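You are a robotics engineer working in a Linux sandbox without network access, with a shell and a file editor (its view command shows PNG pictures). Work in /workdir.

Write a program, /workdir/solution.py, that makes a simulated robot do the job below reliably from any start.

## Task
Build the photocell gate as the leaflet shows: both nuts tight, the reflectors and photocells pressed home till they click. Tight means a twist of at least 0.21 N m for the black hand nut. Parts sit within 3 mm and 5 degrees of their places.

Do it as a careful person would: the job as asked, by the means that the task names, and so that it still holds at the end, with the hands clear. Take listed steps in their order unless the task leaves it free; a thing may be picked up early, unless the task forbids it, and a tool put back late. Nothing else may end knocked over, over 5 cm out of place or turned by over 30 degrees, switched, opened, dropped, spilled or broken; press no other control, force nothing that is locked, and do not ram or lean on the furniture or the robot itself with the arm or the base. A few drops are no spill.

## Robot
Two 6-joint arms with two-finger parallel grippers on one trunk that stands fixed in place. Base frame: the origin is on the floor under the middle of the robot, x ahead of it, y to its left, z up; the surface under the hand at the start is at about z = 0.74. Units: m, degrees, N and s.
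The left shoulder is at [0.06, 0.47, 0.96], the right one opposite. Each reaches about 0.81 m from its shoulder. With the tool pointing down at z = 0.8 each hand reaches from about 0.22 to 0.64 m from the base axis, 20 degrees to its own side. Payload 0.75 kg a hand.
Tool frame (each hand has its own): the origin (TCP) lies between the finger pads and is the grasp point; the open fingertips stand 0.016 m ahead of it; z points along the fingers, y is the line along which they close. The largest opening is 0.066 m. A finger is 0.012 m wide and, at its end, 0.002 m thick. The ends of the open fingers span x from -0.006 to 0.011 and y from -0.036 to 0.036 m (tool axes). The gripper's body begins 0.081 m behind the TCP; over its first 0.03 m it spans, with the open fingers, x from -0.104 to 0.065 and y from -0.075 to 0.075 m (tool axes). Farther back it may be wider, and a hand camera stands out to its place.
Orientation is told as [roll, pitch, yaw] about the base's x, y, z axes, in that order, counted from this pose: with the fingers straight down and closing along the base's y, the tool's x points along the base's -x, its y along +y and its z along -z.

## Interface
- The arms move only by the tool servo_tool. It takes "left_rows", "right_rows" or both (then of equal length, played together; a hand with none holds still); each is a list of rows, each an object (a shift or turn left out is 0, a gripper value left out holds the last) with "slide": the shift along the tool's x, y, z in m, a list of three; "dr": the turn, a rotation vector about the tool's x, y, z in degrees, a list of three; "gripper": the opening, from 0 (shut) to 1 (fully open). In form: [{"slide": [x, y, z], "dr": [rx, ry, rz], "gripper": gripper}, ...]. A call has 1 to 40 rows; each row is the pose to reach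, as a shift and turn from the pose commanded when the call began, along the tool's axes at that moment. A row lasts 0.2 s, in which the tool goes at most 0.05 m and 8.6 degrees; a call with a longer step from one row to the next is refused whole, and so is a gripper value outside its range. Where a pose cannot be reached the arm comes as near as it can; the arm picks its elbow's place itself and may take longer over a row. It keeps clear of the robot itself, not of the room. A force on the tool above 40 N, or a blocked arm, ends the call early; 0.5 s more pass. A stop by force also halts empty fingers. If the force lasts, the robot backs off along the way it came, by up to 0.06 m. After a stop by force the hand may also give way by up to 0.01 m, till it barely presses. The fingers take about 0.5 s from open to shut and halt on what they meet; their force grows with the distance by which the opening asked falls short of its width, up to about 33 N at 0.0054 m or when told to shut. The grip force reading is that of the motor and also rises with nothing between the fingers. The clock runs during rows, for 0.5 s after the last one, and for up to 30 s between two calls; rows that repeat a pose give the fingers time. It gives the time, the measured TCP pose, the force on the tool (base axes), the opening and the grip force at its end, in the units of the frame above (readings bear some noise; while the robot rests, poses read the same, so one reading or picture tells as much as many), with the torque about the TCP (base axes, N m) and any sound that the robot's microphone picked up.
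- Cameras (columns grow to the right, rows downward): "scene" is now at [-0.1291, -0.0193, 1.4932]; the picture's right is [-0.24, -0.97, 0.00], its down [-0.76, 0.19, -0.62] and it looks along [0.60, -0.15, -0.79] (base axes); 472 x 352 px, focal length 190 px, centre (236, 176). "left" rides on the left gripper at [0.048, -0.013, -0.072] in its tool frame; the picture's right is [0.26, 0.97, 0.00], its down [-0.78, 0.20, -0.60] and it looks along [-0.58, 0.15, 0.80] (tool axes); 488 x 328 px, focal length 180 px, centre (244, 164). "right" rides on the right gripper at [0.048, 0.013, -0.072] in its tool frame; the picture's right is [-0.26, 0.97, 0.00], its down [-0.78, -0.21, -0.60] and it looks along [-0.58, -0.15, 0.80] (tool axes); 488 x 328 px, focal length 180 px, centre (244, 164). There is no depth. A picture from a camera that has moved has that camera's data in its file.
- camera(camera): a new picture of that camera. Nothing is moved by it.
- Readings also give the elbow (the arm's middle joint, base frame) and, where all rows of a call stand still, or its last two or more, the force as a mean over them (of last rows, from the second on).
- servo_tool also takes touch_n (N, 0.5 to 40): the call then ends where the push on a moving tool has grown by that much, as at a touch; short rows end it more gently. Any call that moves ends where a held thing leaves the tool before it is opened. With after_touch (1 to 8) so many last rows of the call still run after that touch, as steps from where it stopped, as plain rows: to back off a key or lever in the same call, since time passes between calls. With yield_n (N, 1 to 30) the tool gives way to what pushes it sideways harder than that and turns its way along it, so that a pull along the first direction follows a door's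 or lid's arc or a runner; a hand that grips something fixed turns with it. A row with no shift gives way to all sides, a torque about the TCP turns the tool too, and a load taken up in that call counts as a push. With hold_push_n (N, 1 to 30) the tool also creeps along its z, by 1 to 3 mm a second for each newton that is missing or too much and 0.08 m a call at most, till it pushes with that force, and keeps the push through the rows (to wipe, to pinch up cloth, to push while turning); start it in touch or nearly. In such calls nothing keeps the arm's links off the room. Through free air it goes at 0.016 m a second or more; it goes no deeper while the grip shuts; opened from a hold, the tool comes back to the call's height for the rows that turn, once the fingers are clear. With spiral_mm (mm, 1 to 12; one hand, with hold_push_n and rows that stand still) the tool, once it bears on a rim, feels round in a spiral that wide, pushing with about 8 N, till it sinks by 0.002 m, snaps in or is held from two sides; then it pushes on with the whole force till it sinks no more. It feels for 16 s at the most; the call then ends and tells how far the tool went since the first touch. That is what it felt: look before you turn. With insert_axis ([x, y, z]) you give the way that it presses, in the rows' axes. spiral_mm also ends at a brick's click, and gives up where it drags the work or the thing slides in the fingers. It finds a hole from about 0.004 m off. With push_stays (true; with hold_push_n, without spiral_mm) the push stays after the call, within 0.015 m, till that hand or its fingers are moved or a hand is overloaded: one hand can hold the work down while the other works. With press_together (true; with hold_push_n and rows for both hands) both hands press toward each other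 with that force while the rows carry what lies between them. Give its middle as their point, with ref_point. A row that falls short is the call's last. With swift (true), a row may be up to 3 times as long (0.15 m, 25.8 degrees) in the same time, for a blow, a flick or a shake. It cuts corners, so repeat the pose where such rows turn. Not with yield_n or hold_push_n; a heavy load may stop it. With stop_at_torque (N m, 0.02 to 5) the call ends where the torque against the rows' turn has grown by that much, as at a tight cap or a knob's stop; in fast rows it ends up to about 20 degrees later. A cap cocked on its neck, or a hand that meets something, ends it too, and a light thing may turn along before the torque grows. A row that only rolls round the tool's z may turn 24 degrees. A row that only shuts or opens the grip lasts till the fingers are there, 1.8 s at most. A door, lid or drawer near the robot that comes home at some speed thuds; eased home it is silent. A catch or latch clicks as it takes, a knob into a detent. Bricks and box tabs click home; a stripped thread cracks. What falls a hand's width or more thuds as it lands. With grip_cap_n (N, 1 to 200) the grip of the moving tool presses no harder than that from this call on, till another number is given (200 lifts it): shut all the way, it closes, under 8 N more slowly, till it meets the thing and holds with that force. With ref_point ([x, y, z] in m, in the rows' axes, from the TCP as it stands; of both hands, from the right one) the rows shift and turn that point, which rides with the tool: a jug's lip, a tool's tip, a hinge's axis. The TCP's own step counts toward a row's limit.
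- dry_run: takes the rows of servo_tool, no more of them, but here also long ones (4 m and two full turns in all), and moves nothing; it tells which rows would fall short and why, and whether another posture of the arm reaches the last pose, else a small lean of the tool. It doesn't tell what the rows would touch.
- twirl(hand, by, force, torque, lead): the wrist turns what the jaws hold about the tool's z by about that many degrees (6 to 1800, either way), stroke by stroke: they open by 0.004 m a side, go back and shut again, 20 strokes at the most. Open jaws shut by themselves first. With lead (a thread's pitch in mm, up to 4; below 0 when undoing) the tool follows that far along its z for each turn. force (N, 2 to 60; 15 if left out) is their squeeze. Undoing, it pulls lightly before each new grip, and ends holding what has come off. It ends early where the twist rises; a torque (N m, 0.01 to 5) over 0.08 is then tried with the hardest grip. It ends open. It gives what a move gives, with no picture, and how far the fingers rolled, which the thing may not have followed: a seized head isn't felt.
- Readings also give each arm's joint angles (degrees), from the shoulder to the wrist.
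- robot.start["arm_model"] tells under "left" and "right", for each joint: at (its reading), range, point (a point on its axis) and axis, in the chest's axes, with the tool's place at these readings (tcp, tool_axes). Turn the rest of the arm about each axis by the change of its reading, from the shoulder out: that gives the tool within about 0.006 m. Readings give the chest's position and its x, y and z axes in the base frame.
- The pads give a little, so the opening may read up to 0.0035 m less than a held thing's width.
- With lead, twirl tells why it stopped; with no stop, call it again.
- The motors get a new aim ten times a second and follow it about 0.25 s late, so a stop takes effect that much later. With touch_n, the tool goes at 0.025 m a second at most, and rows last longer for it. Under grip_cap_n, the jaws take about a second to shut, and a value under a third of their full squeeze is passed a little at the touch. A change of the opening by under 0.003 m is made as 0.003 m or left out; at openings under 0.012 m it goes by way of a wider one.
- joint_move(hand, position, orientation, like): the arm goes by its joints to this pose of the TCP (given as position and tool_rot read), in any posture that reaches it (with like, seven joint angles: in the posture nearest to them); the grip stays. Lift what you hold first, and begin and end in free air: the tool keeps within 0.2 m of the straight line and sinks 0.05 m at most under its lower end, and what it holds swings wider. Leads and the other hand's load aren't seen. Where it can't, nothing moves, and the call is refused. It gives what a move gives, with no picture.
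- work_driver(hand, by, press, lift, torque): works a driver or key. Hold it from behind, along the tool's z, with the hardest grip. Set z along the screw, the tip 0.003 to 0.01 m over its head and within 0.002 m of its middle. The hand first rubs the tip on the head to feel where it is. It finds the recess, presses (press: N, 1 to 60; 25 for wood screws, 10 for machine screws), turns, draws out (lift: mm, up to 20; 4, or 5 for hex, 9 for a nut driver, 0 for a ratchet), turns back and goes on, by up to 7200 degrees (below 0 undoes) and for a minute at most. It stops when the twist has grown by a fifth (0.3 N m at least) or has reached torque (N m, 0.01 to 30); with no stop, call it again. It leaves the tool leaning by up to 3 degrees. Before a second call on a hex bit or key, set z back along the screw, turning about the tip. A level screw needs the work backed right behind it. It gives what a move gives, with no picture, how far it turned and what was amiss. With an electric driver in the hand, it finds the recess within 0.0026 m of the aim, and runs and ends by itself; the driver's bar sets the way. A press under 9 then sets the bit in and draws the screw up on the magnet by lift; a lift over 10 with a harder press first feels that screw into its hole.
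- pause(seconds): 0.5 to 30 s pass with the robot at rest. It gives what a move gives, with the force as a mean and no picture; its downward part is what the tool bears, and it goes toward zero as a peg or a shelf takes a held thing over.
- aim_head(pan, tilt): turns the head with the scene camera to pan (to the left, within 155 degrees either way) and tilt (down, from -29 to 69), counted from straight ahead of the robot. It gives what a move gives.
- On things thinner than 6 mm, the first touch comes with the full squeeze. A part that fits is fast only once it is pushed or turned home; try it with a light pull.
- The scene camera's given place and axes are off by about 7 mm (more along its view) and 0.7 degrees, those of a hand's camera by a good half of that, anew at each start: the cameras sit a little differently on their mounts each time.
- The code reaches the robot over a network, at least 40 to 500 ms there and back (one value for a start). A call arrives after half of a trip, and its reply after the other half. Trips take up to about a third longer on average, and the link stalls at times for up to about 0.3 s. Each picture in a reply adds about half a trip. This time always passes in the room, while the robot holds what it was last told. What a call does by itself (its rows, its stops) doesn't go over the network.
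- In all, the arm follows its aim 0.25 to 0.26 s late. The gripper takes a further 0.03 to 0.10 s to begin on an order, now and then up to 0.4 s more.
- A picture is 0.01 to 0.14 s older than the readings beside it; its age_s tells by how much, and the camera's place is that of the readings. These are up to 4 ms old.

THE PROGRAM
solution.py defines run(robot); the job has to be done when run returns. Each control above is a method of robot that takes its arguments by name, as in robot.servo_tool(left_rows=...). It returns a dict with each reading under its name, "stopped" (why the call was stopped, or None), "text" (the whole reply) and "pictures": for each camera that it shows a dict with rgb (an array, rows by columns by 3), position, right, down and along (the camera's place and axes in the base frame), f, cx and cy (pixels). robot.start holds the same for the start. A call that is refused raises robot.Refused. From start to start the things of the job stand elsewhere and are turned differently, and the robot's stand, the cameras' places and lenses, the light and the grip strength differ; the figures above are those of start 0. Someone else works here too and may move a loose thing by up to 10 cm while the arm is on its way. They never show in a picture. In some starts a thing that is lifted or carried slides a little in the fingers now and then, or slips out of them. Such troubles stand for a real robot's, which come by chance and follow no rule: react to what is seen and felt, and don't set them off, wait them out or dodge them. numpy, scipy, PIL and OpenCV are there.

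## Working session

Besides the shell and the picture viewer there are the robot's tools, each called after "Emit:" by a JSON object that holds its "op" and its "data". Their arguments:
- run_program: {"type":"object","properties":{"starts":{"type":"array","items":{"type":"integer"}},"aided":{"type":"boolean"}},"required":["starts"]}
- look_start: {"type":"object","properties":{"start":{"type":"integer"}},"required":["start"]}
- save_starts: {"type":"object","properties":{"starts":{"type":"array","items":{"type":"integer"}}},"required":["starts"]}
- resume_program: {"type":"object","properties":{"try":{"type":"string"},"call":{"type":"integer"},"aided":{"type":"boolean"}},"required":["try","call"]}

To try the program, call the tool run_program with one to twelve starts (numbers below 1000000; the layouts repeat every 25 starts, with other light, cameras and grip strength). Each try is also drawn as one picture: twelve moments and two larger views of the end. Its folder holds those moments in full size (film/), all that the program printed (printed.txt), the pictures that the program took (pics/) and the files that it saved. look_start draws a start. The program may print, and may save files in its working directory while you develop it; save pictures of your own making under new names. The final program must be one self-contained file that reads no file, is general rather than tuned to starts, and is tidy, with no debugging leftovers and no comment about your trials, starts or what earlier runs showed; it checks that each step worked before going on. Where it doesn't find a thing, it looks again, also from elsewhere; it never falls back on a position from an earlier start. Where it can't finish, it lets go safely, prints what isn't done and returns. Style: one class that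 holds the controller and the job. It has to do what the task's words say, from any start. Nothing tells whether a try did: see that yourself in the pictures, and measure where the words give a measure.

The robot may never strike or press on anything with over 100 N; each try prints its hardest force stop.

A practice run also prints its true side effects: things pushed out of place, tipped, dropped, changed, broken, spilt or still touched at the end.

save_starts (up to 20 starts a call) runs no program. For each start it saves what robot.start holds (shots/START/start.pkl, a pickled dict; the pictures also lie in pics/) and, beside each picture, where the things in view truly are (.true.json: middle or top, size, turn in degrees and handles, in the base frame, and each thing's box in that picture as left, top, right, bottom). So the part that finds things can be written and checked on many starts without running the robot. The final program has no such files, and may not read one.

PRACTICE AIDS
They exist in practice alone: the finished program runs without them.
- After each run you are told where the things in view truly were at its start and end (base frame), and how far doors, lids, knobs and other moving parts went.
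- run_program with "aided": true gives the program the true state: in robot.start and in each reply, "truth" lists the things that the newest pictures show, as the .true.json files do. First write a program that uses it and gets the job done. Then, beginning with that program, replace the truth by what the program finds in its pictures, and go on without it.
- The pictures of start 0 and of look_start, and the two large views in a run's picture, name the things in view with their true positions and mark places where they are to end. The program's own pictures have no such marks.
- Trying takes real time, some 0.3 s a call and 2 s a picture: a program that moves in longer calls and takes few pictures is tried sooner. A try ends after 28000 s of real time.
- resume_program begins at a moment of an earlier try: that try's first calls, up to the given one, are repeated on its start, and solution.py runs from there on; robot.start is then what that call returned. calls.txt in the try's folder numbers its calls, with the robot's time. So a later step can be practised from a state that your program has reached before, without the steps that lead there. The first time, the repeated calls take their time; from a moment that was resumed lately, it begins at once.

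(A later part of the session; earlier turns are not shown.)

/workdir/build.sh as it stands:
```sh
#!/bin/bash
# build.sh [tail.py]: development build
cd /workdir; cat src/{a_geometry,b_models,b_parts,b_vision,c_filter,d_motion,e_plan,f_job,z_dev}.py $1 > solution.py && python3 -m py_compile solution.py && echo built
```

```bash
cd /workdir; cat exp6.py; cat ed.py; sed -n 1,140p src/c_filter.py
```

```text
def which(robot):
    import glob
    for f in glob.glob('/workdir/shots/*/start.pkl'):
        if norm(np.subtract(pickle.load(open(f,'rb'))['left_position'],robot.start['left_position']))<3e-4: return int(f.split('/')[-2])
def near(g,kind,point=(.35,.1)): return min([t for t in g.all_of(kind) if t.seat is None],key=lambda t:norm(g.middle(t)[:2]-point))
def force(g,t,rests):
    g.rests=rests
    try:
        for _ in range(3):
            try:
                if g.move(t): return
            except Setback as e:
                print('setup setback',e)
                for h in HANDS: g.set_aside(h)
        print('setup failed',t.kind)
    finally: del g.__dict__['rests']
def flip(g,t):
    m=g.middle(t);t.local=frame(m)@turn(X,180)@frame(-m)@t.local
    for _ in range(5):
        if t.local[2,2]>.9: break
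        try: print('moved',g.move(t),P(t.local))
        except Setback as e: print('flip setback',e)
def show(g,point,note):
    for sw in (0,50): g.peek('left',point,sw);g.say('SHOW',note)
    for z in (.80,.78):
        g.travel('left',frame([point[0],point[1],z+.02])@turn(Z,heading(point-SHOULDER['left']))@DOWN,WIDEST);g.look('left');g.say('SHOW',note,[t for t in g.robot.truth if norm(np.array(t['centre'])[:2]-point[:2])<.04])
def get(g,kind,t=None):
    others=[o for o in g.all_of(kind) if t is not None and norm(g.middle(o)[:2]-t[:2])>.12]
    for o in others: o.seat=999
    ok=g.attempt(lambda:g.fetch(kind,None));g.say('GOT',kind,ok);print('GOT',kind,ok,g.robot.n)
    for o in others: o.seat=None
def drop(g,t,where,tilt=np.eye(4)):
    get(g,t.kind,g.middle(t));t=g.held('left');pose=frame(where)@tilt@turn(Z,heading(g.pose(t)[:3,0]))
    g.travel('left',lifted(pose@inverse(t.local),.03));g.glide('left',pose@inverse(t.local));g.grip('left',WIDEST);g.forget(t);g.glide('left',lifted(g.tool('left'),.06))
def run(robot):
    n=which(robot);g=begin(robot);g.robot.most=600
    _slim=slim
    globals()['slim']=lambda g:(lambda r:(_slim(g),r and g.__dict__.update(rests=r))[0])(g.__dict__.pop('rests',None))
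    try:
        g.survey();g.survey=lambda:None
        if n in (3,15):
            for k in ('reflector','nut'):
                t=near(g,k);flip(g,t);show(g,g.middle(t),k)
        if n==5:
            t=near(g,'block');force(g,t,lambda t,gr:[(0,ON_END),(0,inverse(ON_END))]);print(P(t.local));force(g,t,lambda t,gr:[(0,ON_SIDE),(0,inverse(ON_SIDE))]);print(P(t.local))
            m=g.middle(t);g.forget(t);g.search();get(g,'block',m)
        if n==9:
            g.attempt(g.prepare)
            for _ in range(2):
                t=[t for t in g.all_of('post') if t.parent is not None][0];force(g,t,lambda t,gr:[x for x in GateBuilder.rests(t,gr) if x[0]==20]);print(P(t.local));g.forget(t);g.search()
            g.steps=STEPS[3:5];carry_on(g)
        if n==10:
            g.attempt(g.prepare);b=g.base.local
            for k,p in (('reflector',(13,6,24)),('nut',(-40,-30,22)),('block',(45,42,22)),('reflector',(-75,22,14))):
                w=apply(b,np.array(p)*MM);drop(g,max(g.all_of(k),key=lambda t:norm(g.middle(t)-g.middle(g.base))>.15),w);g.not_found=g.missing();show(g,w,k)
        if n==22: g.steps=STEPS[3:7];carry_on(g)
        if n==12:
            t=near(g,'nut',(.2,-.12));get(g,'nut',g.middle(t)+[-.1,0,0])
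        if n in (13,16):
            g.attempt(g.prepare)
            for k in ('reflector','block','nut','post','photocell'):
                t=near(g,k);spots=g.free_spots(t,g.obstacles(t)+g.site());w=np.r_[spots[0,1:],TABLE+(.06 if n==13 else .11)]
                drop(g,t,w,turn(Y,15));g.search();g.say('after drop',[(x['name'],x['centre'],x['tilt']) for x in g.robot.truth if NAME[x['name']]==k]);get(g,k,w)
                g.attempt(lambda:True)
        g.finish()
    except Enough: print('CUT OFF')
    except Exception: traceback.print_exc(file=__import__('sys').stdout)
A='src/a_geometry.py';M='src/b_models.py';PA='src/b_parts.py';V='src/b_vision.py';F='src/c_filter.py';D='src/d_motion.py';PL='src/e_plan.py';J='src/f_job.py';ZD='src/z_dev.py'
def sub(p,a,b,n=1):
    s=open(p).read();assert s.count(a)>=1,(p,a);assert n==0 or s.count(a)==1,('several',p,a);open(p,'w').write(s.replace(a,b))
def between(p,a,b,new):
    s=open(p).read();i=s.index(a);j=s.index(b,i+1) if b else len(s);open(p,'w').write(s[:i]+new+s[j:])
# ---------------------------------------------------------------- the job

DEG = np.pi / 180
ARM_DOUBT = np.r_[[2 * DEG] * 6, [5 * MM] * 3, 0.5 * DEG, 0.5 * DEG, 0, [0.7 * MM] * 3, [0.3 * DEG] * 3]
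LOCAL_DOUBT = np.repeat([0.5 * MM, 0.15 * DEG], 3)
SCENE_DOUBT = np.repeat([7 * MM, 0.7 * DEG], 3)
UPRIGHT, ON_SIDE, ON_END, UPSIDE_DOWN = np.eye(4), turn(X, 90), turn(Y, 90), turn(X, 180)
# For each kind: how many there are, the colour that shows it, where that colour lies on it, the least and the most
# of it (square millimetres), and its resting poses with the turn after which they repeat.
KINDS = {
    "leaflet": Record(count=1, colour=GREY, spot=(0, 35, 70), area=(8000, 2e5), rests=[(UPRIGHT, 360)]),
    "base": Record(count=1, colour=BLUE, spot=(0, 0, 12), area=(3000, 35000), rests=[(UPRIGHT, 180)]),
    "stand": Record(count=1, colour=BLACK, spot=(0, 0, 5), area=(800, 6000), rests=[(UPRIGHT, 180)]),
    "rack": Record(count=1, colour=BLACK, spot=(0, 0, 22), area=(2500, 16000), rests=[(UPRIGHT, 180)]),
    "bar": Record(count=1, colour=GREY, spot=(0, 0, 8), area=(1500, 16000), rests=[(UPRIGHT, 180)]),
    "block": Record(count=2, colour=GREEN, spot=(0, 0, 15), area=(400, 5500), rests=[(UPRIGHT, 180), (ON_SIDE, 180), (ON_END, 180)]),
    "reflector": Record(count=3, colour=RED, spot=(0, 0, 7), area=(200, 1600), rests=[(UPRIGHT, 0), (ON_SIDE, 180)]),
    "photocell": Record(count=3, colour=ORANGE, spot=(0, 0, 8), area=(30, 700), rests=[(UPRIGHT, 0), (ON_SIDE, 360)]),
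    "nut": Record(count=2, colour=BLACK, spot=(0, 0, 8), area=(250, 1800), rests=[(UPRIGHT, 0), (ON_SIDE, 180)]),
    "post": Record(count=2, colour=GREY, spot=(0, 0, 56), area=(500, 3500), rests=[(ON_SIDE, 360), (UPRIGHT, 90)]),
}
FIXED = ("leaflet", "rack", "stand")
# Parts that look much the same either way round: their length, and for the round ones a circle on their ends that is
# lighter than a limit on top (the nut's brass ring) or darker than it below (the reflector's hole).
ENDS = {"post": Record(length=114), "nut": Record(length=16.4, circle=11, limit=0.35),
        "reflector": Record(length=14.6, circle=3, limit=-0.3)}
# For each kind, in millimetres: its width between the fingers and their opening around it, the turn after which it
# looks the same, the heights at which it is gripped, the leans of the hand with which it can be fitted, the height of
# its seat on the base, how far it goes on from where it first touches, and how much of that shows that it is going on.
HANDLING = {
    "reflector": Record(width=30, opening=44, period=15, heights=(10.5, 13), leans=(0,), seat=14, depth=6, sure=3.5),
    "post": Record(width=15, opening=29, period=90, heights=(85, 100), leans=range(0, -50, -11), seat=13.7, depth=24, sure=8),
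    "block": Record(width=28, opening=48, period=180, heights=(25,), leans=(0, -10, -20), seat=38, depth=89, sure=8),
    "bar": Record(width=32, opening=46, period=180, heights=(10.5, 13, 15.8), leans=(0, -10, -20, -30), seat=127, depth=30, sure=17),
    "nut": Record(width=30, opening=44, period=15, heights=(11.5, 14), leans=(0,), seat=142, depth=15, sure=4),
    "photocell": Record(width=18, opening=32, period=15, heights=(57,), leans=(0,), seat=101.5, depth=40, sure=8),
    "base": Record(width=30, opening=44, period=90, heights=(26,)),
}
STEPS = [(kind, place) for kind, places in (
    ("reflector", PEG_PLACES), ("post", POST_PLACES), ("block", POST_PLACES), ("bar", (0,)), ("nut", POST_PLACES),
    ("photocell", PEG_PLACES)) for place in places]
CLICKING = ("reflector", "photocell")
# Where a part is tried in turn if it does not go on, along and across the base.
SHIFTS = [0.85 * MM * np.sqrt(k) * np.array([np.cos(2.4 * k), np.sin(2.4 * k)]) for k in (0, 0, *range(2, 16))]
# Parts that hide their places from the camera, and from how far aside (tool axes) those places are first looked at.
LOOK_FROM = {"bar": (0.06, -0.035, 0), "nut": (-0.03, 0, 0), "block": (0, 0, 0)}
PAD = np.array([3, 0, 10]) * MM
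# How a thing may sit in the fingers after a grip, and how it may slide there later, with the odds against that.
GRIP_DOUBT = np.array([1.2 * MM, 0.4 * MM, 1.5 * MM, 1 * DEG, 0.8 * DEG, 0.6 * DEG])
SLIPS = [(odds, swing, np.array([slide * MM, 0.1 * MM, slide * MM, roll * DEG, sway * DEG, 0.1 * DEG]))
         for odds, swing, slide, roll, sway in [(0, 0, 0.4, 0.3, 0.5), (5, 0, 3, 1, 5), (10, 0, 8, 1.5, 12)]
         + [(16, swing, 6, 1.5, 12) for swing in (-30, 30, -60, 60, -90, 90)]]
HOVER = 0.045
FULL_GRIP, LIGHT_GRIP = 200, 12
# Twists in N m beyond the wrist's friction: what is aimed at, and the least that counts as tight with a margin.
TWIST, LEAST_TWIST = 0.34, 0.28
STROKE = 158
TABLE_POINTS = ((0.32, 0.05), (0.58, 0.05), (0.66, 0.3), (0.36, 0.3), (0.72, 0.2), (0.4, 0.5), (0.62, 0.48), (0.25, 0.2))
HANDOVER = np.array([0.29, -0.01])
PARK = {"left": frame([0.3, 0.45, 1.03]) @ DOWN, "right": frame([0.3, -0.45, 1.03]) @ DOWN}
SAG = np.array([0, -1.05, -0.55, 0, 0, 0])
FRICTION = np.array([0.25, 0.65, 0.45, 0.12, 0.05, 0.25])
STIFFNESS = np.array([3.3, 3.3, 3.3, 0.9, 0.9, 0.21])
LEAST_STEP = np.array([0.05, 0.1, 0.1, 0.04, 0.04, 0.3])
JOINT_SPARE = np.array([3, 0.6, 6, 8, 4, 14])


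class Setback(Exception):
    """A step did not work out and has to be begun again."""


def doubts(slide, rise, tilt, spin):
    """Standard deviations of a pose, from millimetres and degrees."""
    return np.r_[np.array([slide, slide, rise]) * MM, np.array([tilt, tilt, spin]) * DEG]


def resting_doubts(pose, slide):
    """Doubts about a thing that rests at a pose: only an upright one on the table is sure to be level."""
    return doubts(slide, 0.3, 0.1, 3) if pose[2, 2] > 0.9999 and pose[2, 3] < TABLE + 2 * MM else doubts(slide, 2, 4, 4)


def on_table(kind, pose):
    return lifted(pose, 0.5 * MM - over_table(MODELS[kind], pose))


def reversed_pose(kind, pose):
    return pose @ frame(Z * ENDS[kind].length * MM) @ UPSIDE_DOWN


def seat_pose(kind, place):
    return frame(np.array([place, 0, HANDLING[kind].seat]) * MM) @ turn(Z, 90 * (kind == "block"))


def grasp_at(place, spin, lean, roll=0, aside=0):
    """The tool's pose in a part's frame with the pads at a place in it."""
    return frame(np.array(place) * MM) @ turn(Z, spin) @ turn(X, roll) @ turn(Y, lean) @ DOWN @ frame(-PAD - X * aside * MM)


@lru_cache(None)
def grasp_set(kind, purpose):
    """Grasps with their costs, to fit a part, to move it, or (given a place along it) to tow it."""
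    handling, towing = HANDLING[kind], purpose in POST_PLACES
    leans = handling.leans if purpose == "fit" else range(-50, 1, 5) if towing else range(-180, 180, 5)
    rolls = (0, -7, 7, -14, 14) if towing and kind == "bar" else (0,)
    asides = (0, 3, 6) if purpose == "move" else (-PAD[0] / MM,) if kind == "nut" else (0,)
    heights = handling.heights + ((7.5, 4) if purpose == "move" and kind in ("reflector", "nut") else ())
    grasps = [(min(abs(height - handling.heights[0]) / 4, 1.5) + abs(roll) / 7 + aside / 2,
               grasp_at((purpose if towing else 0, 0, height), spin, lean, roll, aside))
              for height, spin, lean, roll, aside in grid(heights, range(0, 360, handling.period), leans, rolls, asides)]
    if kind == "block" and purpose == "move":
        # One that lies on its side is taken by a wing, and one that is far off may be taken askew.
        grasps += [(0, frame(Z * 15 * MM) @ ON_SIDE @ grasp_at((wing, 0, 0), spin, lean))
                   for wing, spin, lean in grid((-22, 22), (0, 180), leans)]
        grasps += [(4 + (abs(skew) + abs(roll)) / 4, grasp_at((0, 0, 20), spin + skew, lean, roll))
                   for spin, skew, lean, roll in grid((0, 180), (-22, -11, 11, 22), range(-55, 0, 5), (-14, -7, 0, 7, 14))]
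    return Record(costs=np.array([cost for cost, _ in grasps]), poses=np.array([pose for _, pose in grasps]))


def squared(kind, grasp):
    """A grasp as it is once the pads have turned a block flat to them."""
    return inverse(aligned(inverse(grasp), PAD, Y)) if kind == "block" else grasp


def towed(start, end, pull, shares):
    """Poses of a long thing after shares of a straight pull at a place along it: it trails like a cart."""
    hitch, trail = apply(start, X * end), wrap(heading(start[:3, 0] * end) - heading(pull))
    swings = 2 * np.degrees(np.arctan(np.tan(trail * DEG / 2) * np.exp(-np.array(shares) * norm(pull) / 0.23))) - trail
    return [frame(hitch + np.r_[pull, 0] * share) @ turn(Z, swing) @ frame(-hitch) @ start
            for share, swing in zip(shares, swings)]


class GateBuilder:
    def __init__(self, robot):
        self.robot, self.reading = robot, robot.start
        self.random = np.random.default_rng(0)
        self.eye = {hand: find_eye(hand, robot.start["pictures"][hand], self.opening(hand)) for hand in HANDS}
        self.errors = {"left": np.zeros(24), "right": np.zeros(24), "scene": np.zeros(6)}
        self.rows = {"left": slice(0, 24), "right": slice(24, 48), "scene": slice(48, 54)}
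        self.covariance = np.diag(np.r_[ARM_DOUBT, LOCAL_DOUBT, ARM_DOUBT, LOCAL_DOUBT, SCENE_DOUBT] ** 2)
        self.last_look = {hand: self.tool(hand) for hand in HANDS}
```

```bash
cd /workdir; ./build.sh; df -h . | tail -1; du -sh runs; free -m
```

```text
built
/dev/vda        252G  8.0G   74G  10% /
6.1G	runs
               total        used        free      shared  buff/cache   available
Mem:            3984         362        3178          13         685        3621
Swap:              0           0           0
```

Emit:
{"op": "run_program", "data": {"starts": [36,37,42,47,26,40,41,43,44,45,46,48], "aided": true}}

```text
start 36: the program ran to its end; ended at 614 s after 374 calls; force stops 0; side effects: none; picture: runs/026_start36/film.png
truly, at the start (base frame, m): gate base middle [0.475, 0.045, 0.759], turned -88.0 degrees; gate post middle [0.56, 0.296, 0.816], turned -90.0 degrees; guide block middle [0.487, 0.239, 0.755], turned 149.0 degrees; gate post middle [0.56, 0.244, 0.816], turned -90.0 degrees; guide block middle [0.344, 0.157, 0.755], turned 114.0 degrees; cross bar middle [0.591, 0.072, 0.747], turned -98.0 degrees; black hand nut middle [0.376, -0.057, 0.748], turned -166.0 degrees; black hand nut middle [0.492, -0.205, 0.748], turned -122.0 degrees; barrel photocell middle [0.611, -0.14, 0.785], turned 149.0 degrees; reflector middle [0.534, -0.322, 0.747], turned 129.0 degrees; barrel photocell middle [0.421, -0.251, 0.783], turned -168.0 degrees; reflector middle [0.336, -0.19, 0.747], turned -48.0 degrees; barrel photocell middle [0.552, -0.173, 0.783], turned 76.0 degrees; reflector middle [0.387, 0.054, 0.747], turned -50.0 degrees
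truly, at the end (base frame, m): gate base middle [0.338, 0.375, 0.759], turned -89.0 degrees; gate post middle [0.56, 0.296, 0.816], turned -90.0 degrees; guide block middle [0.313, 0.121, 0.755], turned -146.0 degrees; gate post middle [0.341, 0.267, 0.825], turned 1.0 degrees; guide block middle [0.556, 0.459, 0.755], turned 88.0 degrees; cross bar middle [0.591, 0.072, 0.747], turned -98.0 degrees; black hand nut middle [0.376, -0.057, 0.748], turned -166.0 degrees; black hand nut middle [0.492, -0.205, 0.748], turned -122.0 degrees; barrel photocell middle [0.611, -0.14, 0.785], turned 149.0 degrees; reflector middle [0.337, 0.427, 0.761], turned -140.0 degrees; barrel photocell middle [0.421, -0.251, 0.783], turned -168.0 degrees; reflector middle [0.338, 0.375, 0.761], turned 13.0 degrees; barrel photocell middle [0.552, -0.173, 0.783], turned 76.0 degrees; reflector middle [0.339, 0.323, 0.761], turned -47.0 degrees
Setback: the base is not where it was
Setback: the base is not where it was
Setback: the post is not where it was
Setback: the post is not where it was
Setback: the post is not where it was
Setback: the post is not where it was
Setback: the post is not where it was
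Setback: the post is not where it was
Setback: the post is not where it was
Setback: the post is not where it was
Setback: the post is not where it was
Setback: the post is not where it was
Setback: the post is not where it was
Setback: the post is not where it was
Setback: the post is not where it was
Setback: the post is not where it was
LEFT [('post', 108), ('block', -108), ('block', 108), ('bar', 0), ('nut', -108), ('nut', 108), ('photocell', -52), ('photocell', 0), ('photocell', 52)] 374 calls cpu 40

start 37: the program ran to its end; ended at 1729 s after 780 calls; force stops 0; side effects: none; picture: runs/026_start37/film.png
truly, at the start (base frame, m): gate base middle [0.392, 0.091, 0.759], turned -55.0 degrees; gate post middle [0.56, 0.296, 0.816], turned -90.0 degrees; guide block middle [0.629, 0.252, 0.755], turned 110.0 degrees; gate post middle [0.56, 0.244, 0.816], turned -90.0 degrees; guide block middle [0.562, 0.41, 0.755], turned 97.0 degrees; cross bar middle [0.58, 0.035, 0.747], turned -90.0 degrees; black hand nut middle [0.227, -0.122, 0.748], turned -126.0 degrees; black hand nut middle [0.311, -0.114, 0.748], turned -67.0 degrees; barrel photocell middle [0.459, -0.15, 0.783], turned -14.0 degrees; reflector middle [0.597, -0.389, 0.747], turned -111.0 degrees; barrel photocell middle [0.294, -0.311, 0.783], turned -2.0 degrees; reflector middle [0.397, -0.089, 0.747], turned 77.0 degrees; barrel photocell middle [0.642, -0.032, 0.783], turned -105.0 degrees
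truly, at the end (base frame, m): gate base middle [0.355, 0.308, 0.759], turned -79.0 degrees; gate post middle [0.333, 0.414, 0.825], turned -81.0 degrees; guide block middle [0.376, 0.202, 0.793], turned 99.0 degrees; gate post middle [0.376, 0.202, 0.826], turned -81.0 degrees; guide block middle [0.334, 0.414, 0.793], turned 99.0 degrees; cross bar middle [0.354, 0.308, 0.875], turned -79.0 degrees; black hand nut middle [0.333, 0.414, 0.891], turned 1.0 degrees; black hand nut middle [0.375, 0.201, 0.891], turned -96.0 degrees; barrel photocell middle [0.364, 0.257, 0.886], turned 29.0 degrees; reflector middle [0.345, 0.359, 0.761], turned -24.0 degrees; barrel photocell middle [0.353, 0.308, 0.886], turned 53.0 degrees; reflector middle [0.366, 0.257, 0.761], turned 118.0 degrees; barrel photocell middle [0.343, 0.359, 0.886], turned -63.0 degrees; reflector middle [0.355, 0.308, 0.761], turned -61.0 degrees
LEFT [] 780 calls cpu 68

start 42: the program ran to its end; ended at 1209 s after 642 calls; force stops 0; side effects: none; picture: runs/026_start42/film.png
truly, at the start (base frame, m): gate base middle [0.418, -0.085, 0.759], turned -167.0 degrees; gate post middle [0.61, 0.296, 0.816], turned -90.0 degrees; guide block middle [0.485, 0.34, 0.755], turned 115.0 degrees; gate post middle [0.61, 0.244, 0.816], turned -90.0 degrees; guide block middle [0.467, 0.083, 0.755], turned 60.0 degrees; cross bar middle [0.636, 0.043, 0.747], turned -74.0 degrees; black hand nut middle [0.529, -0.277, 0.748], turned -131.0 degrees; black hand nut middle [0.582, -0.385, 0.748], turned -149.0 degrees; barrel photocell middle [0.778, -0.302, 0.783], turned -24.0 degrees; reflector middle [0.416, -0.272, 0.747], turned 86.0 degrees; barrel photocell middle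 [0.674, -0.38, 0.783], turned 150.0 degrees; reflector middle [0.58, -0.2, 0.747], turned 17.0 degrees; barrel photocell middle [0.672, -0.284, 0.783], turned -150.0 degrees; reflector middle [0.511, 0.178, 0.747], turned 11.0 degrees
truly, at the end (base frame, m): gate base middle [0.302, 0.259, 0.759], turned 112.0 degrees; gate post middle [0.32, 0.024, 0.811], turned -148.0 degrees; guide block middle [0.485, 0.34, 0.755], turned 115.0 degrees; gate post middle [0.479, 0.226, 0.811], turned -118.0 degrees; guide block middle [0.438, 0.444, 0.755], turned 87.0 degrees; cross bar middle [0.636, 0.043, 0.747], turned -74.0 degrees; black hand nut middle [0.529, -0.277, 0.748], turned -131.0 degrees; black hand nut middle [0.582, -0.385, 0.748], turned -149.0 degrees; barrel photocell middle [0.778, -0.302, 0.783], turned -24.0 degrees; reflector middle [0.302, 0.259, 0.761], turned 137.0 degrees; barrel photocell middle [0.674, -0.38, 0.783], turned 150.0 degrees; reflector middle [0.282, 0.308, 0.761], turned 82.0 degrees; barrel photocell middle [0.672, -0.284, 0.783], turned -150.0 degrees; reflector middle [0.321, 0.211, 0.761], turned 2.0 degrees
Setback: the block is not where it was
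Setback: the post does not go on
Setback: the post is not where it was
Setback: the base is not where it was
Setback: the post is not where it was
Setback: the post is not where it was
Setback: the post is not where it was
Setback: the post is not where it was
Setback: the post is not where it was
Setback: the post is not where it was
Setback: the post is not where it was
Setback: the post is not where it was
Setback: the post is not where it was
LEFT [('post', -108), ('post', 108), ('block', -108), ('block', 108), ('bar', 0), ('nut', -108), ('nut', 108), ('photocell', -52), ('photocell', 0), ('photocell', 52)] 642 calls cpu 89

start 47: the program ran to its end; ended at 1652 s after 792 calls; force stops 0; side effects: none; picture: runs/026_start47/film.png
truly, at the start (base frame, m): gate base middle [0.484, 0.057, 0.759], turned -100.0 degrees; gate post middle [0.56, 0.296, 0.816], turned -90.0 degrees; guide block middle [0.634, 0.096, 0.755], turned -13.0 degrees; gate post middle [0.56, 0.244, 0.816], turned -90.0 degrees; guide block middle [0.403, 0.337, 0.755], turned -10.0 degrees; cross bar middle [0.58, 0.035, 0.747], turned -90.0 degrees; black hand nut middle [0.251, -0.162, 0.748], turned -176.0 degrees; black hand nut middle [0.67, -0.314, 0.748], turned -81.0 degrees; barrel photocell middle [0.324, -0.059, 0.783], turned 154.0 degrees; reflector middle [0.595, -0.381, 0.747], turned -55.0 degrees; barrel photocell middle [0.46, -0.2, 0.783], turned 139.0 degrees; reflector middle [0.25, -0.012, 0.747], turned -150.0 degrees; barrel photocell middle [0.53, -0.258, 0.783], turned 68.0 degrees; reflector middle [0.395, -0.358, 0.747], turned -137.0 degrees
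truly, at the end (base frame, m): gate base middle [0.346, 0.314, 0.759], turned -79.0 degrees; gate post middle [0.324, 0.42, 0.825], turned -81.0 degrees; guide block middle [0.325, 0.42, 0.793], turned 99.0 degrees; gate post middle [0.367, 0.208, 0.825], turned -81.0 degrees; guide block middle [0.367, 0.208, 0.793], turned 99.0 degrees; cross bar middle [0.346, 0.314, 0.875], turned -79.0 degrees; black hand nut middle [0.367, 0.208, 0.891], turned 146.0 degrees; black hand nut middle [0.324, 0.42, 0.891], turned 11.0 degrees; barrel photocell middle [0.356, 0.263, 0.885], turned 179.0 degrees; reflector middle [0.336, 0.365, 0.761], turned 31.0 degrees; barrel photocell middle [0.346, 0.314, 0.885], turned -166.0 degrees; reflector middle [0.356, 0.263, 0.761], turned 146.0 degrees; barrel photocell middle [0.335, 0.365, 0.885], turned 145.0 degrees; reflector middle [0.346, 0.314, 0.761], turned -66.0 degrees
Setback: the base is not where it was
LEFT [] 792 calls cpu 68

start 26: the program ran to its end; ended at 1742 s after 782 calls; force stops 2, the hardest at 50 N; side effects: none; picture: runs/026_start26/film.png
truly, at the start (base frame, m): gate base middle [0.422, 0.052, 0.759], turned 20.0 degrees; gate post middle [0.56, 0.296, 0.816], turned -90.0 degrees; guide block middle [0.349, 0.241, 0.755], turned 87.0 degrees; gate post middle [0.56, 0.244, 0.816], turned -90.0 degrees; guide block middle [0.637, 0.348, 0.755], turned -159.0 degrees; cross bar middle [0.621, 0.037, 0.747], turned -82.0 degrees; black hand nut middle [0.417, -0.077, 0.748], turned 77.0 degrees; black hand nut middle [0.632, -0.378, 0.748], turned -100.0 degrees; barrel photocell middle [0.279, -0.337, 0.783], turned -83.0 degrees; reflector middle [0.712, -0.31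, 0.747], turned 20.0 degrees; barrel photocell middle [0.374, -0.136, 0.783], turned 121.0 degrees; reflector middle [0.256, -0.17, 0.747], turned 51.0 degrees; barrel photocell middle [0.661, -0.349, 0.753], turned 92.0 degrees; reflector middle [0.473, -0.307, 0.747], turned 8.0 degrees
truly, at the end (base frame, m): gate base middle [0.363, 0.278, 0.759], turned 85.0 degrees; gate post middle [0.354, 0.171, 0.825], turned -98.0 degrees; guide block middle [0.354, 0.171, 0.793], turned 83.0 degrees; gate post middle [0.373, 0.385, 0.825], turned -5.0 degrees; guide block middle [0.373, 0.385, 0.793], turned -95.0 degrees; cross bar middle [0.363, 0.278, 0.875], turned -95.0 degrees; black hand nut middle [0.372, 0.385, 0.891], turned 117.0 degrees; black hand nut middle [0.353, 0.171, 0.891], turned -153.0 degrees; barrel photocell middle [0.363, 0.278, 0.885], turned -27.0 degrees; reflector middle [0.359, 0.226, 0.761], turned 76.0 degrees; barrel photocell middle [0.368, 0.33, 0.885], turned 178.0 degrees; reflector middle [0.368, 0.33, 0.761], turned 165.0 degrees; barrel photocell middle [0.358, 0.226, 0.885], turned -110.0 degrees; reflector middle [0.363, 0.278, 0.761], turned 77.0 degrees
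Setback: the nut is not where it was
Setback: the fingers did not close well on the nut
Setback: the nut is not where it was
LEFT [] 782 calls cpu 91

start 40: the program ran to its end; ended at 1840 s after 772 calls; force stops 1, the hardest at 40 N; side effects: none; picture: runs/026_start40/film.png
truly, at the start (base frame, m): gate base middle [0.331, 0.11, 0.759], turned 94.0 degrees; gate post middle [0.56, 0.296, 0.816], turned -90.0 degrees; guide block middle [0.425, 0.232, 0.755], turned 159.0 degrees; gate post middle [0.56, 0.244, 0.816], turned -90.0 degrees; guide block middle [0.485, 0.268, 0.755], turned -177.0 degrees; cross bar middle [0.527, 0.071, 0.747], turned 95.0 degrees; black hand nut middle [0.489, -0.098, 0.748], turned 78.0 degrees; black hand nut middle [0.48, -0.383, 0.748], turned -103.0 degrees; barrel photocell middle [0.51, -0.243, 0.783], turned -117.0 degrees; reflector middle [0.445, -0.04, 0.747], turned 143.0 degrees; barrel photocell middle [0.492, -0.317, 0.783], turned 66.0 degrees; reflector middle [0.605, -0.013, 0.747], turned -96.0 degrees; barrel photocell middle [0.449, -0.17, 0.783], turned 32.0 degrees; reflector middle [0.674, -0.369, 0.747], turned -38.0 degrees
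truly, at the end (base frame, m): gate base middle [0.326, 0.264, 0.759], turned 92.0 degrees; gate post middle [0.322, 0.371, 0.826], turned -91.0 degrees; guide block middle [0.329, 0.155, 0.793], turned -90.0 degrees; gate post middle [0.328, 0.156, 0.825], turned -91.0 degrees; guide block middle [0.322, 0.371, 0.793], turned -90.0 degrees; cross bar middle [0.324, 0.264, 0.875], turned 92.0 degrees; black hand nut middle [0.327, 0.156, 0.891], turned 106.0 degrees; black hand nut middle [0.321, 0.371, 0.891], turned -122.0 degrees; barrel photocell middle [0.324, 0.264, 0.886], turned -59.0 degrees; reflector middle [0.327, 0.212, 0.761], turned 174.0 degrees; barrel photocell middle [0.322, 0.316, 0.886], turned 136.0 degrees; reflector middle [0.326, 0.264, 0.761], turned -77.0 degrees; barrel photocell middle [0.325, 0.212, 0.886], turned 62.0 degrees; reflector middle [0.324, 0.316, 0.761], turned 41.0 degrees
Setback: the nut is not where it was
Setback: the nut is not where it was
Setback: the block does not sit well
LEFT [] 772 calls cpu 83

start 41: the program ran to its end; ended at 587 s after 318 calls; force stops 0; side effects: none; picture: runs/026_start41/film.png
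truly, at the start (base frame, m): gate base middle [0.451, -0.018, 0.759], turned -96.0 degrees; gate post middle [0.56, 0.296, 0.816], turned -90.0 degrees; guide block middle [0.367, 0.264, 0.755], turned 71.0 degrees; gate post middle [0.56, 0.244, 0.816], turned -90.0 degrees; guide block middle [0.45, 0.356, 0.755], turned 116.0 degrees; cross bar middle [0.618, 0.037, 0.747], turned -86.0 degrees; black hand nut middle [0.554, -0.392, 0.748], turned -92.0 degrees; black hand nut middle [0.292, -0.253, 0.748], turned 66.0 degrees; barrel photocell middle [0.496, -0.297, 0.783], turned -39.0 degrees; reflector middle [0.321, 0.031, 0.747], turned -71.0 degrees; barrel photocell middle [0.661, -0.276, 0.783], turned 118.0 degrees; reflector middle [0.495, -0.205, 0.747], turned 1.0 degrees; barrel photocell middle [0.282, -0.124, 0.783], turned 26.0 degrees; reflector middle [0.389, -0.267, 0.747], turned 53.0 degrees
truly, at the end (base frame, m): gate base middle [0.319, 0.326, 0.759], turned -95.0 degrees; gate post middle [0.362, 0.106, 0.747], turned 128.0 degrees; guide block middle [0.551, 0.455, 0.755], turned 89.0 degrees; gate post middle [0.56, 0.244, 0.816], turned -90.0 degrees; guide block middle [0.449, 0.495, 0.755], turned 94.0 degrees; cross bar middle [0.618, 0.037, 0.747], turned -86.0 degrees; black hand nut middle [0.554, -0.392, 0.748], turned -92.0 degrees; black hand nut middle [0.292, -0.253, 0.748], turned 66.0 degrees; barrel photocell middle [0.496, -0.297, 0.783], turned -39.0 degrees; reflector middle [0.314, 0.274, 0.761], turned -61.0 degrees; barrel photocell middle [0.661, -0.276, 0.783], turned 118.0 degrees; reflector middle [0.319, 0.326, 0.761], turned 41.0 degrees; barrel photocell middle [0.282, -0.124, 0.783], turned 26.0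 degrees; reflector middle [0.323, 0.378, 0.761], turned 88.0 degrees
Setback: the reflector is not where it was
Setback: the post is not where it was
Setback: the post is not where it was
Setback: the post is not where it was
Setback: the post is not where it was
Setback: the post is not where it was
Setback: the post is not where it was
Setback: the post is not where it was
Setback: it is not clear how the post sits in the fingers
Setback: the post is not where it was
Setback: the post is not where it was
Setback: the post is not where it was
Setback: the post is not where it was
LEFT [('post', -108), ('post', 108), ('block', -108), ('block', 108), ('bar', 0), ('nut', -108), ('nut', 108), ('photocell', -52), ('photocell', 0), ('photocell', 52)] 318 calls cpu 55

start 43: the program ran to its end; ended at 1999 s after 883 calls; force stops 0; side effects: none; picture: runs/026_start43/film.png
truly, at the start (base frame, m): gate base middle [0.374, 0.063, 0.759], turned -152.0 degrees; gate post middle [0.56, 0.296, 0.816], turned -90.0 degrees; guide block middle [0.411, 0.313, 0.755], turned 39.0 degrees; gate post middle [0.56, 0.244, 0.816], turned -90.0 degrees; guide block middle [0.474, -0.144, 0.755], turned 116.0 degrees; cross bar middle [0.58, 0.035, 0.747], turned -90.0 degrees; black hand nut middle [0.478, -0.074, 0.748], turned 164.0 degrees; black hand nut middle [0.411, -0.233, 0.748], turned -129.0 degrees; barrel photocell middle [0.48, -0.246, 0.783], turned -90.0 degrees; reflector middle [0.643, -0.059, 0.747], turned 87.0 degrees; barrel photocell middle [0.679, -0.185, 0.783], turned -23.0 degrees; reflector middle [0.493, -0.393, 0.747], turned 66.0 degrees; barrel photocell middle [0.539, -0.206, 0.783], turned -5.0 degrees; reflector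 middle [0.484, -0.3, 0.747], turned -108.0 degrees
truly, at the end (base frame, m): gate base middle [0.359, 0.281, 0.759], turned -101.0 degrees; gate post middle [0.338, 0.176, 0.825], turned -101.0 degrees; guide block middle [0.379, 0.387, 0.793], turned 77.0 degrees; gate post middle [0.378, 0.387, 0.826], turned -13.0 degrees; guide block middle [0.338, 0.175, 0.793], turned -101.0 degrees; cross bar middle [0.358, 0.281, 0.875], turned -101.0 degrees; black hand nut middle [0.377, 0.387, 0.891], turned -145.0 degrees; black hand nut middle [0.337, 0.176, 0.891], turned 111.0 degrees; barrel photocell middle [0.368, 0.332, 0.886], turned -24.0 degrees; reflector middle [0.359, 0.281, 0.761], turned 135.0 degrees; barrel photocell middle [0.348, 0.23, 0.886], turned 49.0 degrees; reflector middle [0.349, 0.23, 0.761], turned 132.0 degrees; barrel photocell middle [0.358, 0.281, 0.886], turned 57.0 degrees; reflector middle [0.369, 0.332, 0.761], turned -89.0 degrees
Setback: the nut is not where it was
Setback: the nut is not where it was
LEFT [] 883 calls cpu 84

start 44: the program ran to its end; ended at 1844 s after 897 calls; force stops 0; side effects: none; picture: runs/026_start44/film.png
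truly, at the start (base frame, m): gate base middle [0.391, 0.102, 0.759], turned 178.0 degrees; gate post middle [0.56, 0.296, 0.816], turned -90.0 degrees; guide block middle [0.399, 0.217, 0.755], turned 73.0 degrees; gate post middle [0.56, 0.244, 0.816], turned -90.0 degrees; guide block middle [0.432, 0.307, 0.755], turned -43.0 degrees; cross bar middle [0.6, 0.053, 0.747], turned -106.0 degrees; black hand nut middle [0.419, -0.327, 0.748], turned -72.0 degrees; black hand nut middle [0.475, -0.231, 0.748], turned -34.0 degrees; barrel photocell middle [0.412, -0.017, 0.783], turned -102.0 degrees; reflector middle [0.5, -0.014, 0.747], turned 134.0 degrees; barrel photocell middle [0.441, -0.1, 0.783], turned 14.0 degrees; reflector middle [0.354, 0.013, 0.747], turned -106.0 degrees; barrel photocell middle [0.628, -0.172, 0.783], turned 170.0 degrees; reflector middle [0.499, -0.343, 0.747], turned 4.0 degrees
truly, at the end (base frame, m): gate base middle [0.355, 0.275, 0.759], turned -118.0 degrees; gate post middle [0.304, 0.18, 0.825], turned -121.0 degrees; guide block middle [0.304, 0.18, 0.793], turned 59.0 degrees; gate post middle [0.406, 0.37, 0.825], turned -31.0 degrees; guide block middle [0.406, 0.37, 0.793], turned -121.0 degrees; cross bar middle [0.354, 0.275, 0.875], turned 62.0 degrees; black hand nut middle [0.303, 0.18, 0.891], turned -117.0 degrees; black hand nut middle [0.406, 0.37, 0.891], turned 37.0 degrees; barrel photocell middle [0.379, 0.321, 0.885], turned 17.0 degrees; reflector middle [0.355, 0.275, 0.761], turned -180.0 degrees; barrel photocell middle [0.33, 0.229, 0.885], turned 14.0 degrees; reflector middle [0.38, 0.321, 0.761], turned -75.0 degrees; barrel photocell middle [0.354, 0.275, 0.885], turned -104.0 degrees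; reflector middle [0.331, 0.229, 0.761], turned 65.0 degrees
Setback: the place for the nut is taken
Setback: it is not clear how the photocell sits in the fingers
LEFT [] 897 calls cpu 86

start 45: the program ran to its end; ended at 1696 s after 756 calls; force stops 0; side effects: none; picture: runs/026_start45/film.png
truly, at the start (base frame, m): gate base middle [0.357, 0.027, 0.759], turned 82.0 degrees; gate post middle [0.56, 0.296, 0.816], turned -90.0 degrees; guide block middle [0.404, 0.247, 0.755], turned 106.0 degrees; gate post middle [0.56, 0.244, 0.816], turned -90.0 degrees; guide block middle [0.384, 0.343, 0.755], turned -90.0 degrees; cross bar middle [0.493, 0.091, 0.747], turned 86.0 degrees; black hand nut middle [0.526, -0.1, 0.748], turned 166.0 degrees; black hand nut middle [0.546, -0.223, 0.748], turned -50.0 degrees; barrel photocell middle [0.372, -0.199, 0.783], turned 0.0 degrees; reflector middle [0.617, -0.393, 0.747], turned -116.0 degrees; barrel photocell middle [0.653, -0.23, 0.783], turned 142.0 degrees; reflector middle [0.482, -0.311, 0.747], turned -50.0 degrees; barrel photocell middle [0.611, -0.032, 0.783], turned 150.0 degrees; reflector middle [0.546, -0.396, 0.747], turned -114.0 degrees
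truly, at the end (base frame, m): gate base middle [0.324, 0.271, 0.759], turned 94.0 degrees; gate post middle [0.315, 0.378, 0.826], turned -87.0 degrees; guide block middle [0.315, 0.378, 0.793], turned 93.0 degrees; gate post middle [0.331, 0.163, 0.826], turned -87.0 degrees; guide block middle [0.332, 0.163, 0.793], turned -87.0 degrees; cross bar middle [0.322, 0.27, 0.875], turned 95.0 degrees; black hand nut middle [0.33, 0.163, 0.891], turned 151.0 degrees; black hand nut middle [0.313, 0.378, 0.891], turned -22.0 degrees; barrel photocell middle [0.326, 0.219, 0.886], turned 35.0 degrees; reflector middle [0.32, 0.323, 0.761], turned -37.0 degrees; barrel photocell middle [0.317, 0.322, 0.886], turned -136.0 degrees; reflector middle [0.328, 0.219, 0.761], turned 17.0 degrees; barrel photocell middle [0.322, 0.27, 0.886], turned 156.0 degrees; reflector middle [0.324, 0.271, 0.761], turned -49.0 degrees
LEFT [] 756 calls cpu 61

start 46: the program ran to its end; ended at 2289 s after 1037 calls; force stops 0; side effects: none; picture: runs/026_start46/film.png
truly, at the start (base frame, m): gate base middle [0.424, 0.091, 0.759], turned -10.0 degrees; gate post middle [0.56, 0.296, 0.816], turned -90.0 degrees; guide block middle [0.402, 0.278, 0.755], turned 100.0 degrees; gate post middle [0.56, 0.244, 0.816], turned -90.0 degrees; guide block middle [0.393, 0.374, 0.755], turned 32.0 degrees; cross bar middle [0.344, -0.241, 0.747], turned 80.0 degrees; black hand nut middle [0.639, -0.273, 0.748], turned 170.0 degrees; black hand nut middle [0.507, -0.134, 0.748], turned -119.0 degrees; barrel photocell middle [0.624, -0.026, 0.783], turned 118.0 degrees; reflector middle [0.458, -0.032, 0.747], turned 139.0 degrees; barrel photocell middle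 [0.415, -0.296, 0.783], turned -154.0 degrees; reflector middle [0.443, -0.366, 0.747], turned 86.0 degrees; barrel photocell middle [0.485, -0.191, 0.783], turned -13.0 degrees; reflector middle [0.428, -0.171, 0.747], turned 92.0 degrees
truly, at the end (base frame, m): gate base middle [0.361, 0.236, 0.759], turned -50.0 degrees; gate post middle [0.292, 0.319, 0.825], turned -143.0 degrees; guide block middle [0.292, 0.319, 0.793], turned -51.0 degrees; gate post middle [0.43, 0.152, 0.825], turned -53.0 degrees; guide block middle [0.431, 0.153, 0.793], turned 128.0 degrees; cross bar middle [0.361, 0.235, 0.875], turned 130.0 degrees; black hand nut middle [0.291, 0.318, 0.891], turned -139.0 degrees; black hand nut middle [0.43, 0.152, 0.891], turned -90.0 degrees; barrel photocell middle [0.327, 0.275, 0.885], turned 161.0 degrees; reflector middle [0.395, 0.196, 0.761], turned 176.0 degrees; barrel photocell middle [0.361, 0.235, 0.885], turned -112.0 degrees; reflector middle [0.328, 0.276, 0.761], turned 154.0 degrees; barrel photocell middle [0.394, 0.195, 0.885], turned 40.0 degrees; reflector middle [0.361, 0.236, 0.761], turned 162.0 degrees
Setback: the block slipped out of the fingers
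Setback: the block is not where it was
Setback: the reflector has slid too far in the fingers
Setback: the reflector has slid too far in the fingers
Setback: the block slipped out of the fingers
LEFT [] 1037 calls cpu 89

start 48: the program ran to its end; ended at 1522 s after 717 calls; force stops 0; side effects: none; picture: runs/026_start48/film.png
truly, at the start (base frame, m): gate base middle [0.383, 0.113, 0.759], turned 9.0 degrees; gate post middle [0.56, 0.296, 0.816], turned -90.0 degrees; guide block middle [0.591, 0.411, 0.755], turned -19.0 degrees; gate post middle [0.56, 0.244, 0.816], turned -90.0 degrees; guide block middle [0.266, 0.309, 0.755], turned -75.0 degrees; cross bar middle [0.576, 0.082, 0.747], turned -90.0 degrees; black hand nut middle [0.371, -0.094, 0.748], turned 167.0 degrees; black hand nut middle [0.667, -0.164, 0.748], turned -163.0 degrees; barrel photocell middle [0.631, 0.112, 0.783], turned -129.0 degrees; reflector middle [0.433, -0.352, 0.747], turned -37.0 degrees; barrel photocell middle [0.459, -0.262, 0.783], turned -110.0 degrees; reflector middle [0.476, -0.068, 0.747], turned 120.0 degrees; barrel photocell middle [0.527, -0.22, 0.783], turned -105.0 degrees; reflector middle [0.528, -0.158, 0.747], turned -48.0 degrees
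truly, at the end (base frame, m): gate base middle [0.365, 0.268, 0.759], turned 62.0 degrees; gate post middle [0.314, 0.173, 0.825], turned -121.0 degrees; guide block middle [0.313, 0.173, 0.793], turned -121.0 degrees; gate post middle [0.417, 0.363, 0.825], turned -30.0 degrees; guide block middle [0.416, 0.363, 0.793], turned -120.0 degrees; cross bar middle [0.365, 0.268, 0.875], turned -118.0 degrees; black hand nut middle [0.417, 0.363, 0.891], turned -178.0 degrees; black hand nut middle [0.314, 0.173, 0.891], turned 160.0 degrees; barrel photocell middle [0.341, 0.222, 0.885], turned -149.0 degrees; reflector middle [0.34, 0.222, 0.761], turned 25.0 degrees; barrel photocell middle [0.39, 0.314, 0.885], turned -46.0 degrees; reflector middle [0.39, 0.314, 0.761], turned 167.0 degrees; barrel photocell middle [0.365, 0.268, 0.885], turned -43.0 degrees; reflector middle [0.365, 0.268, 0.761], turned 74.0 degrees
LEFT [] 717 calls cpu 60
```

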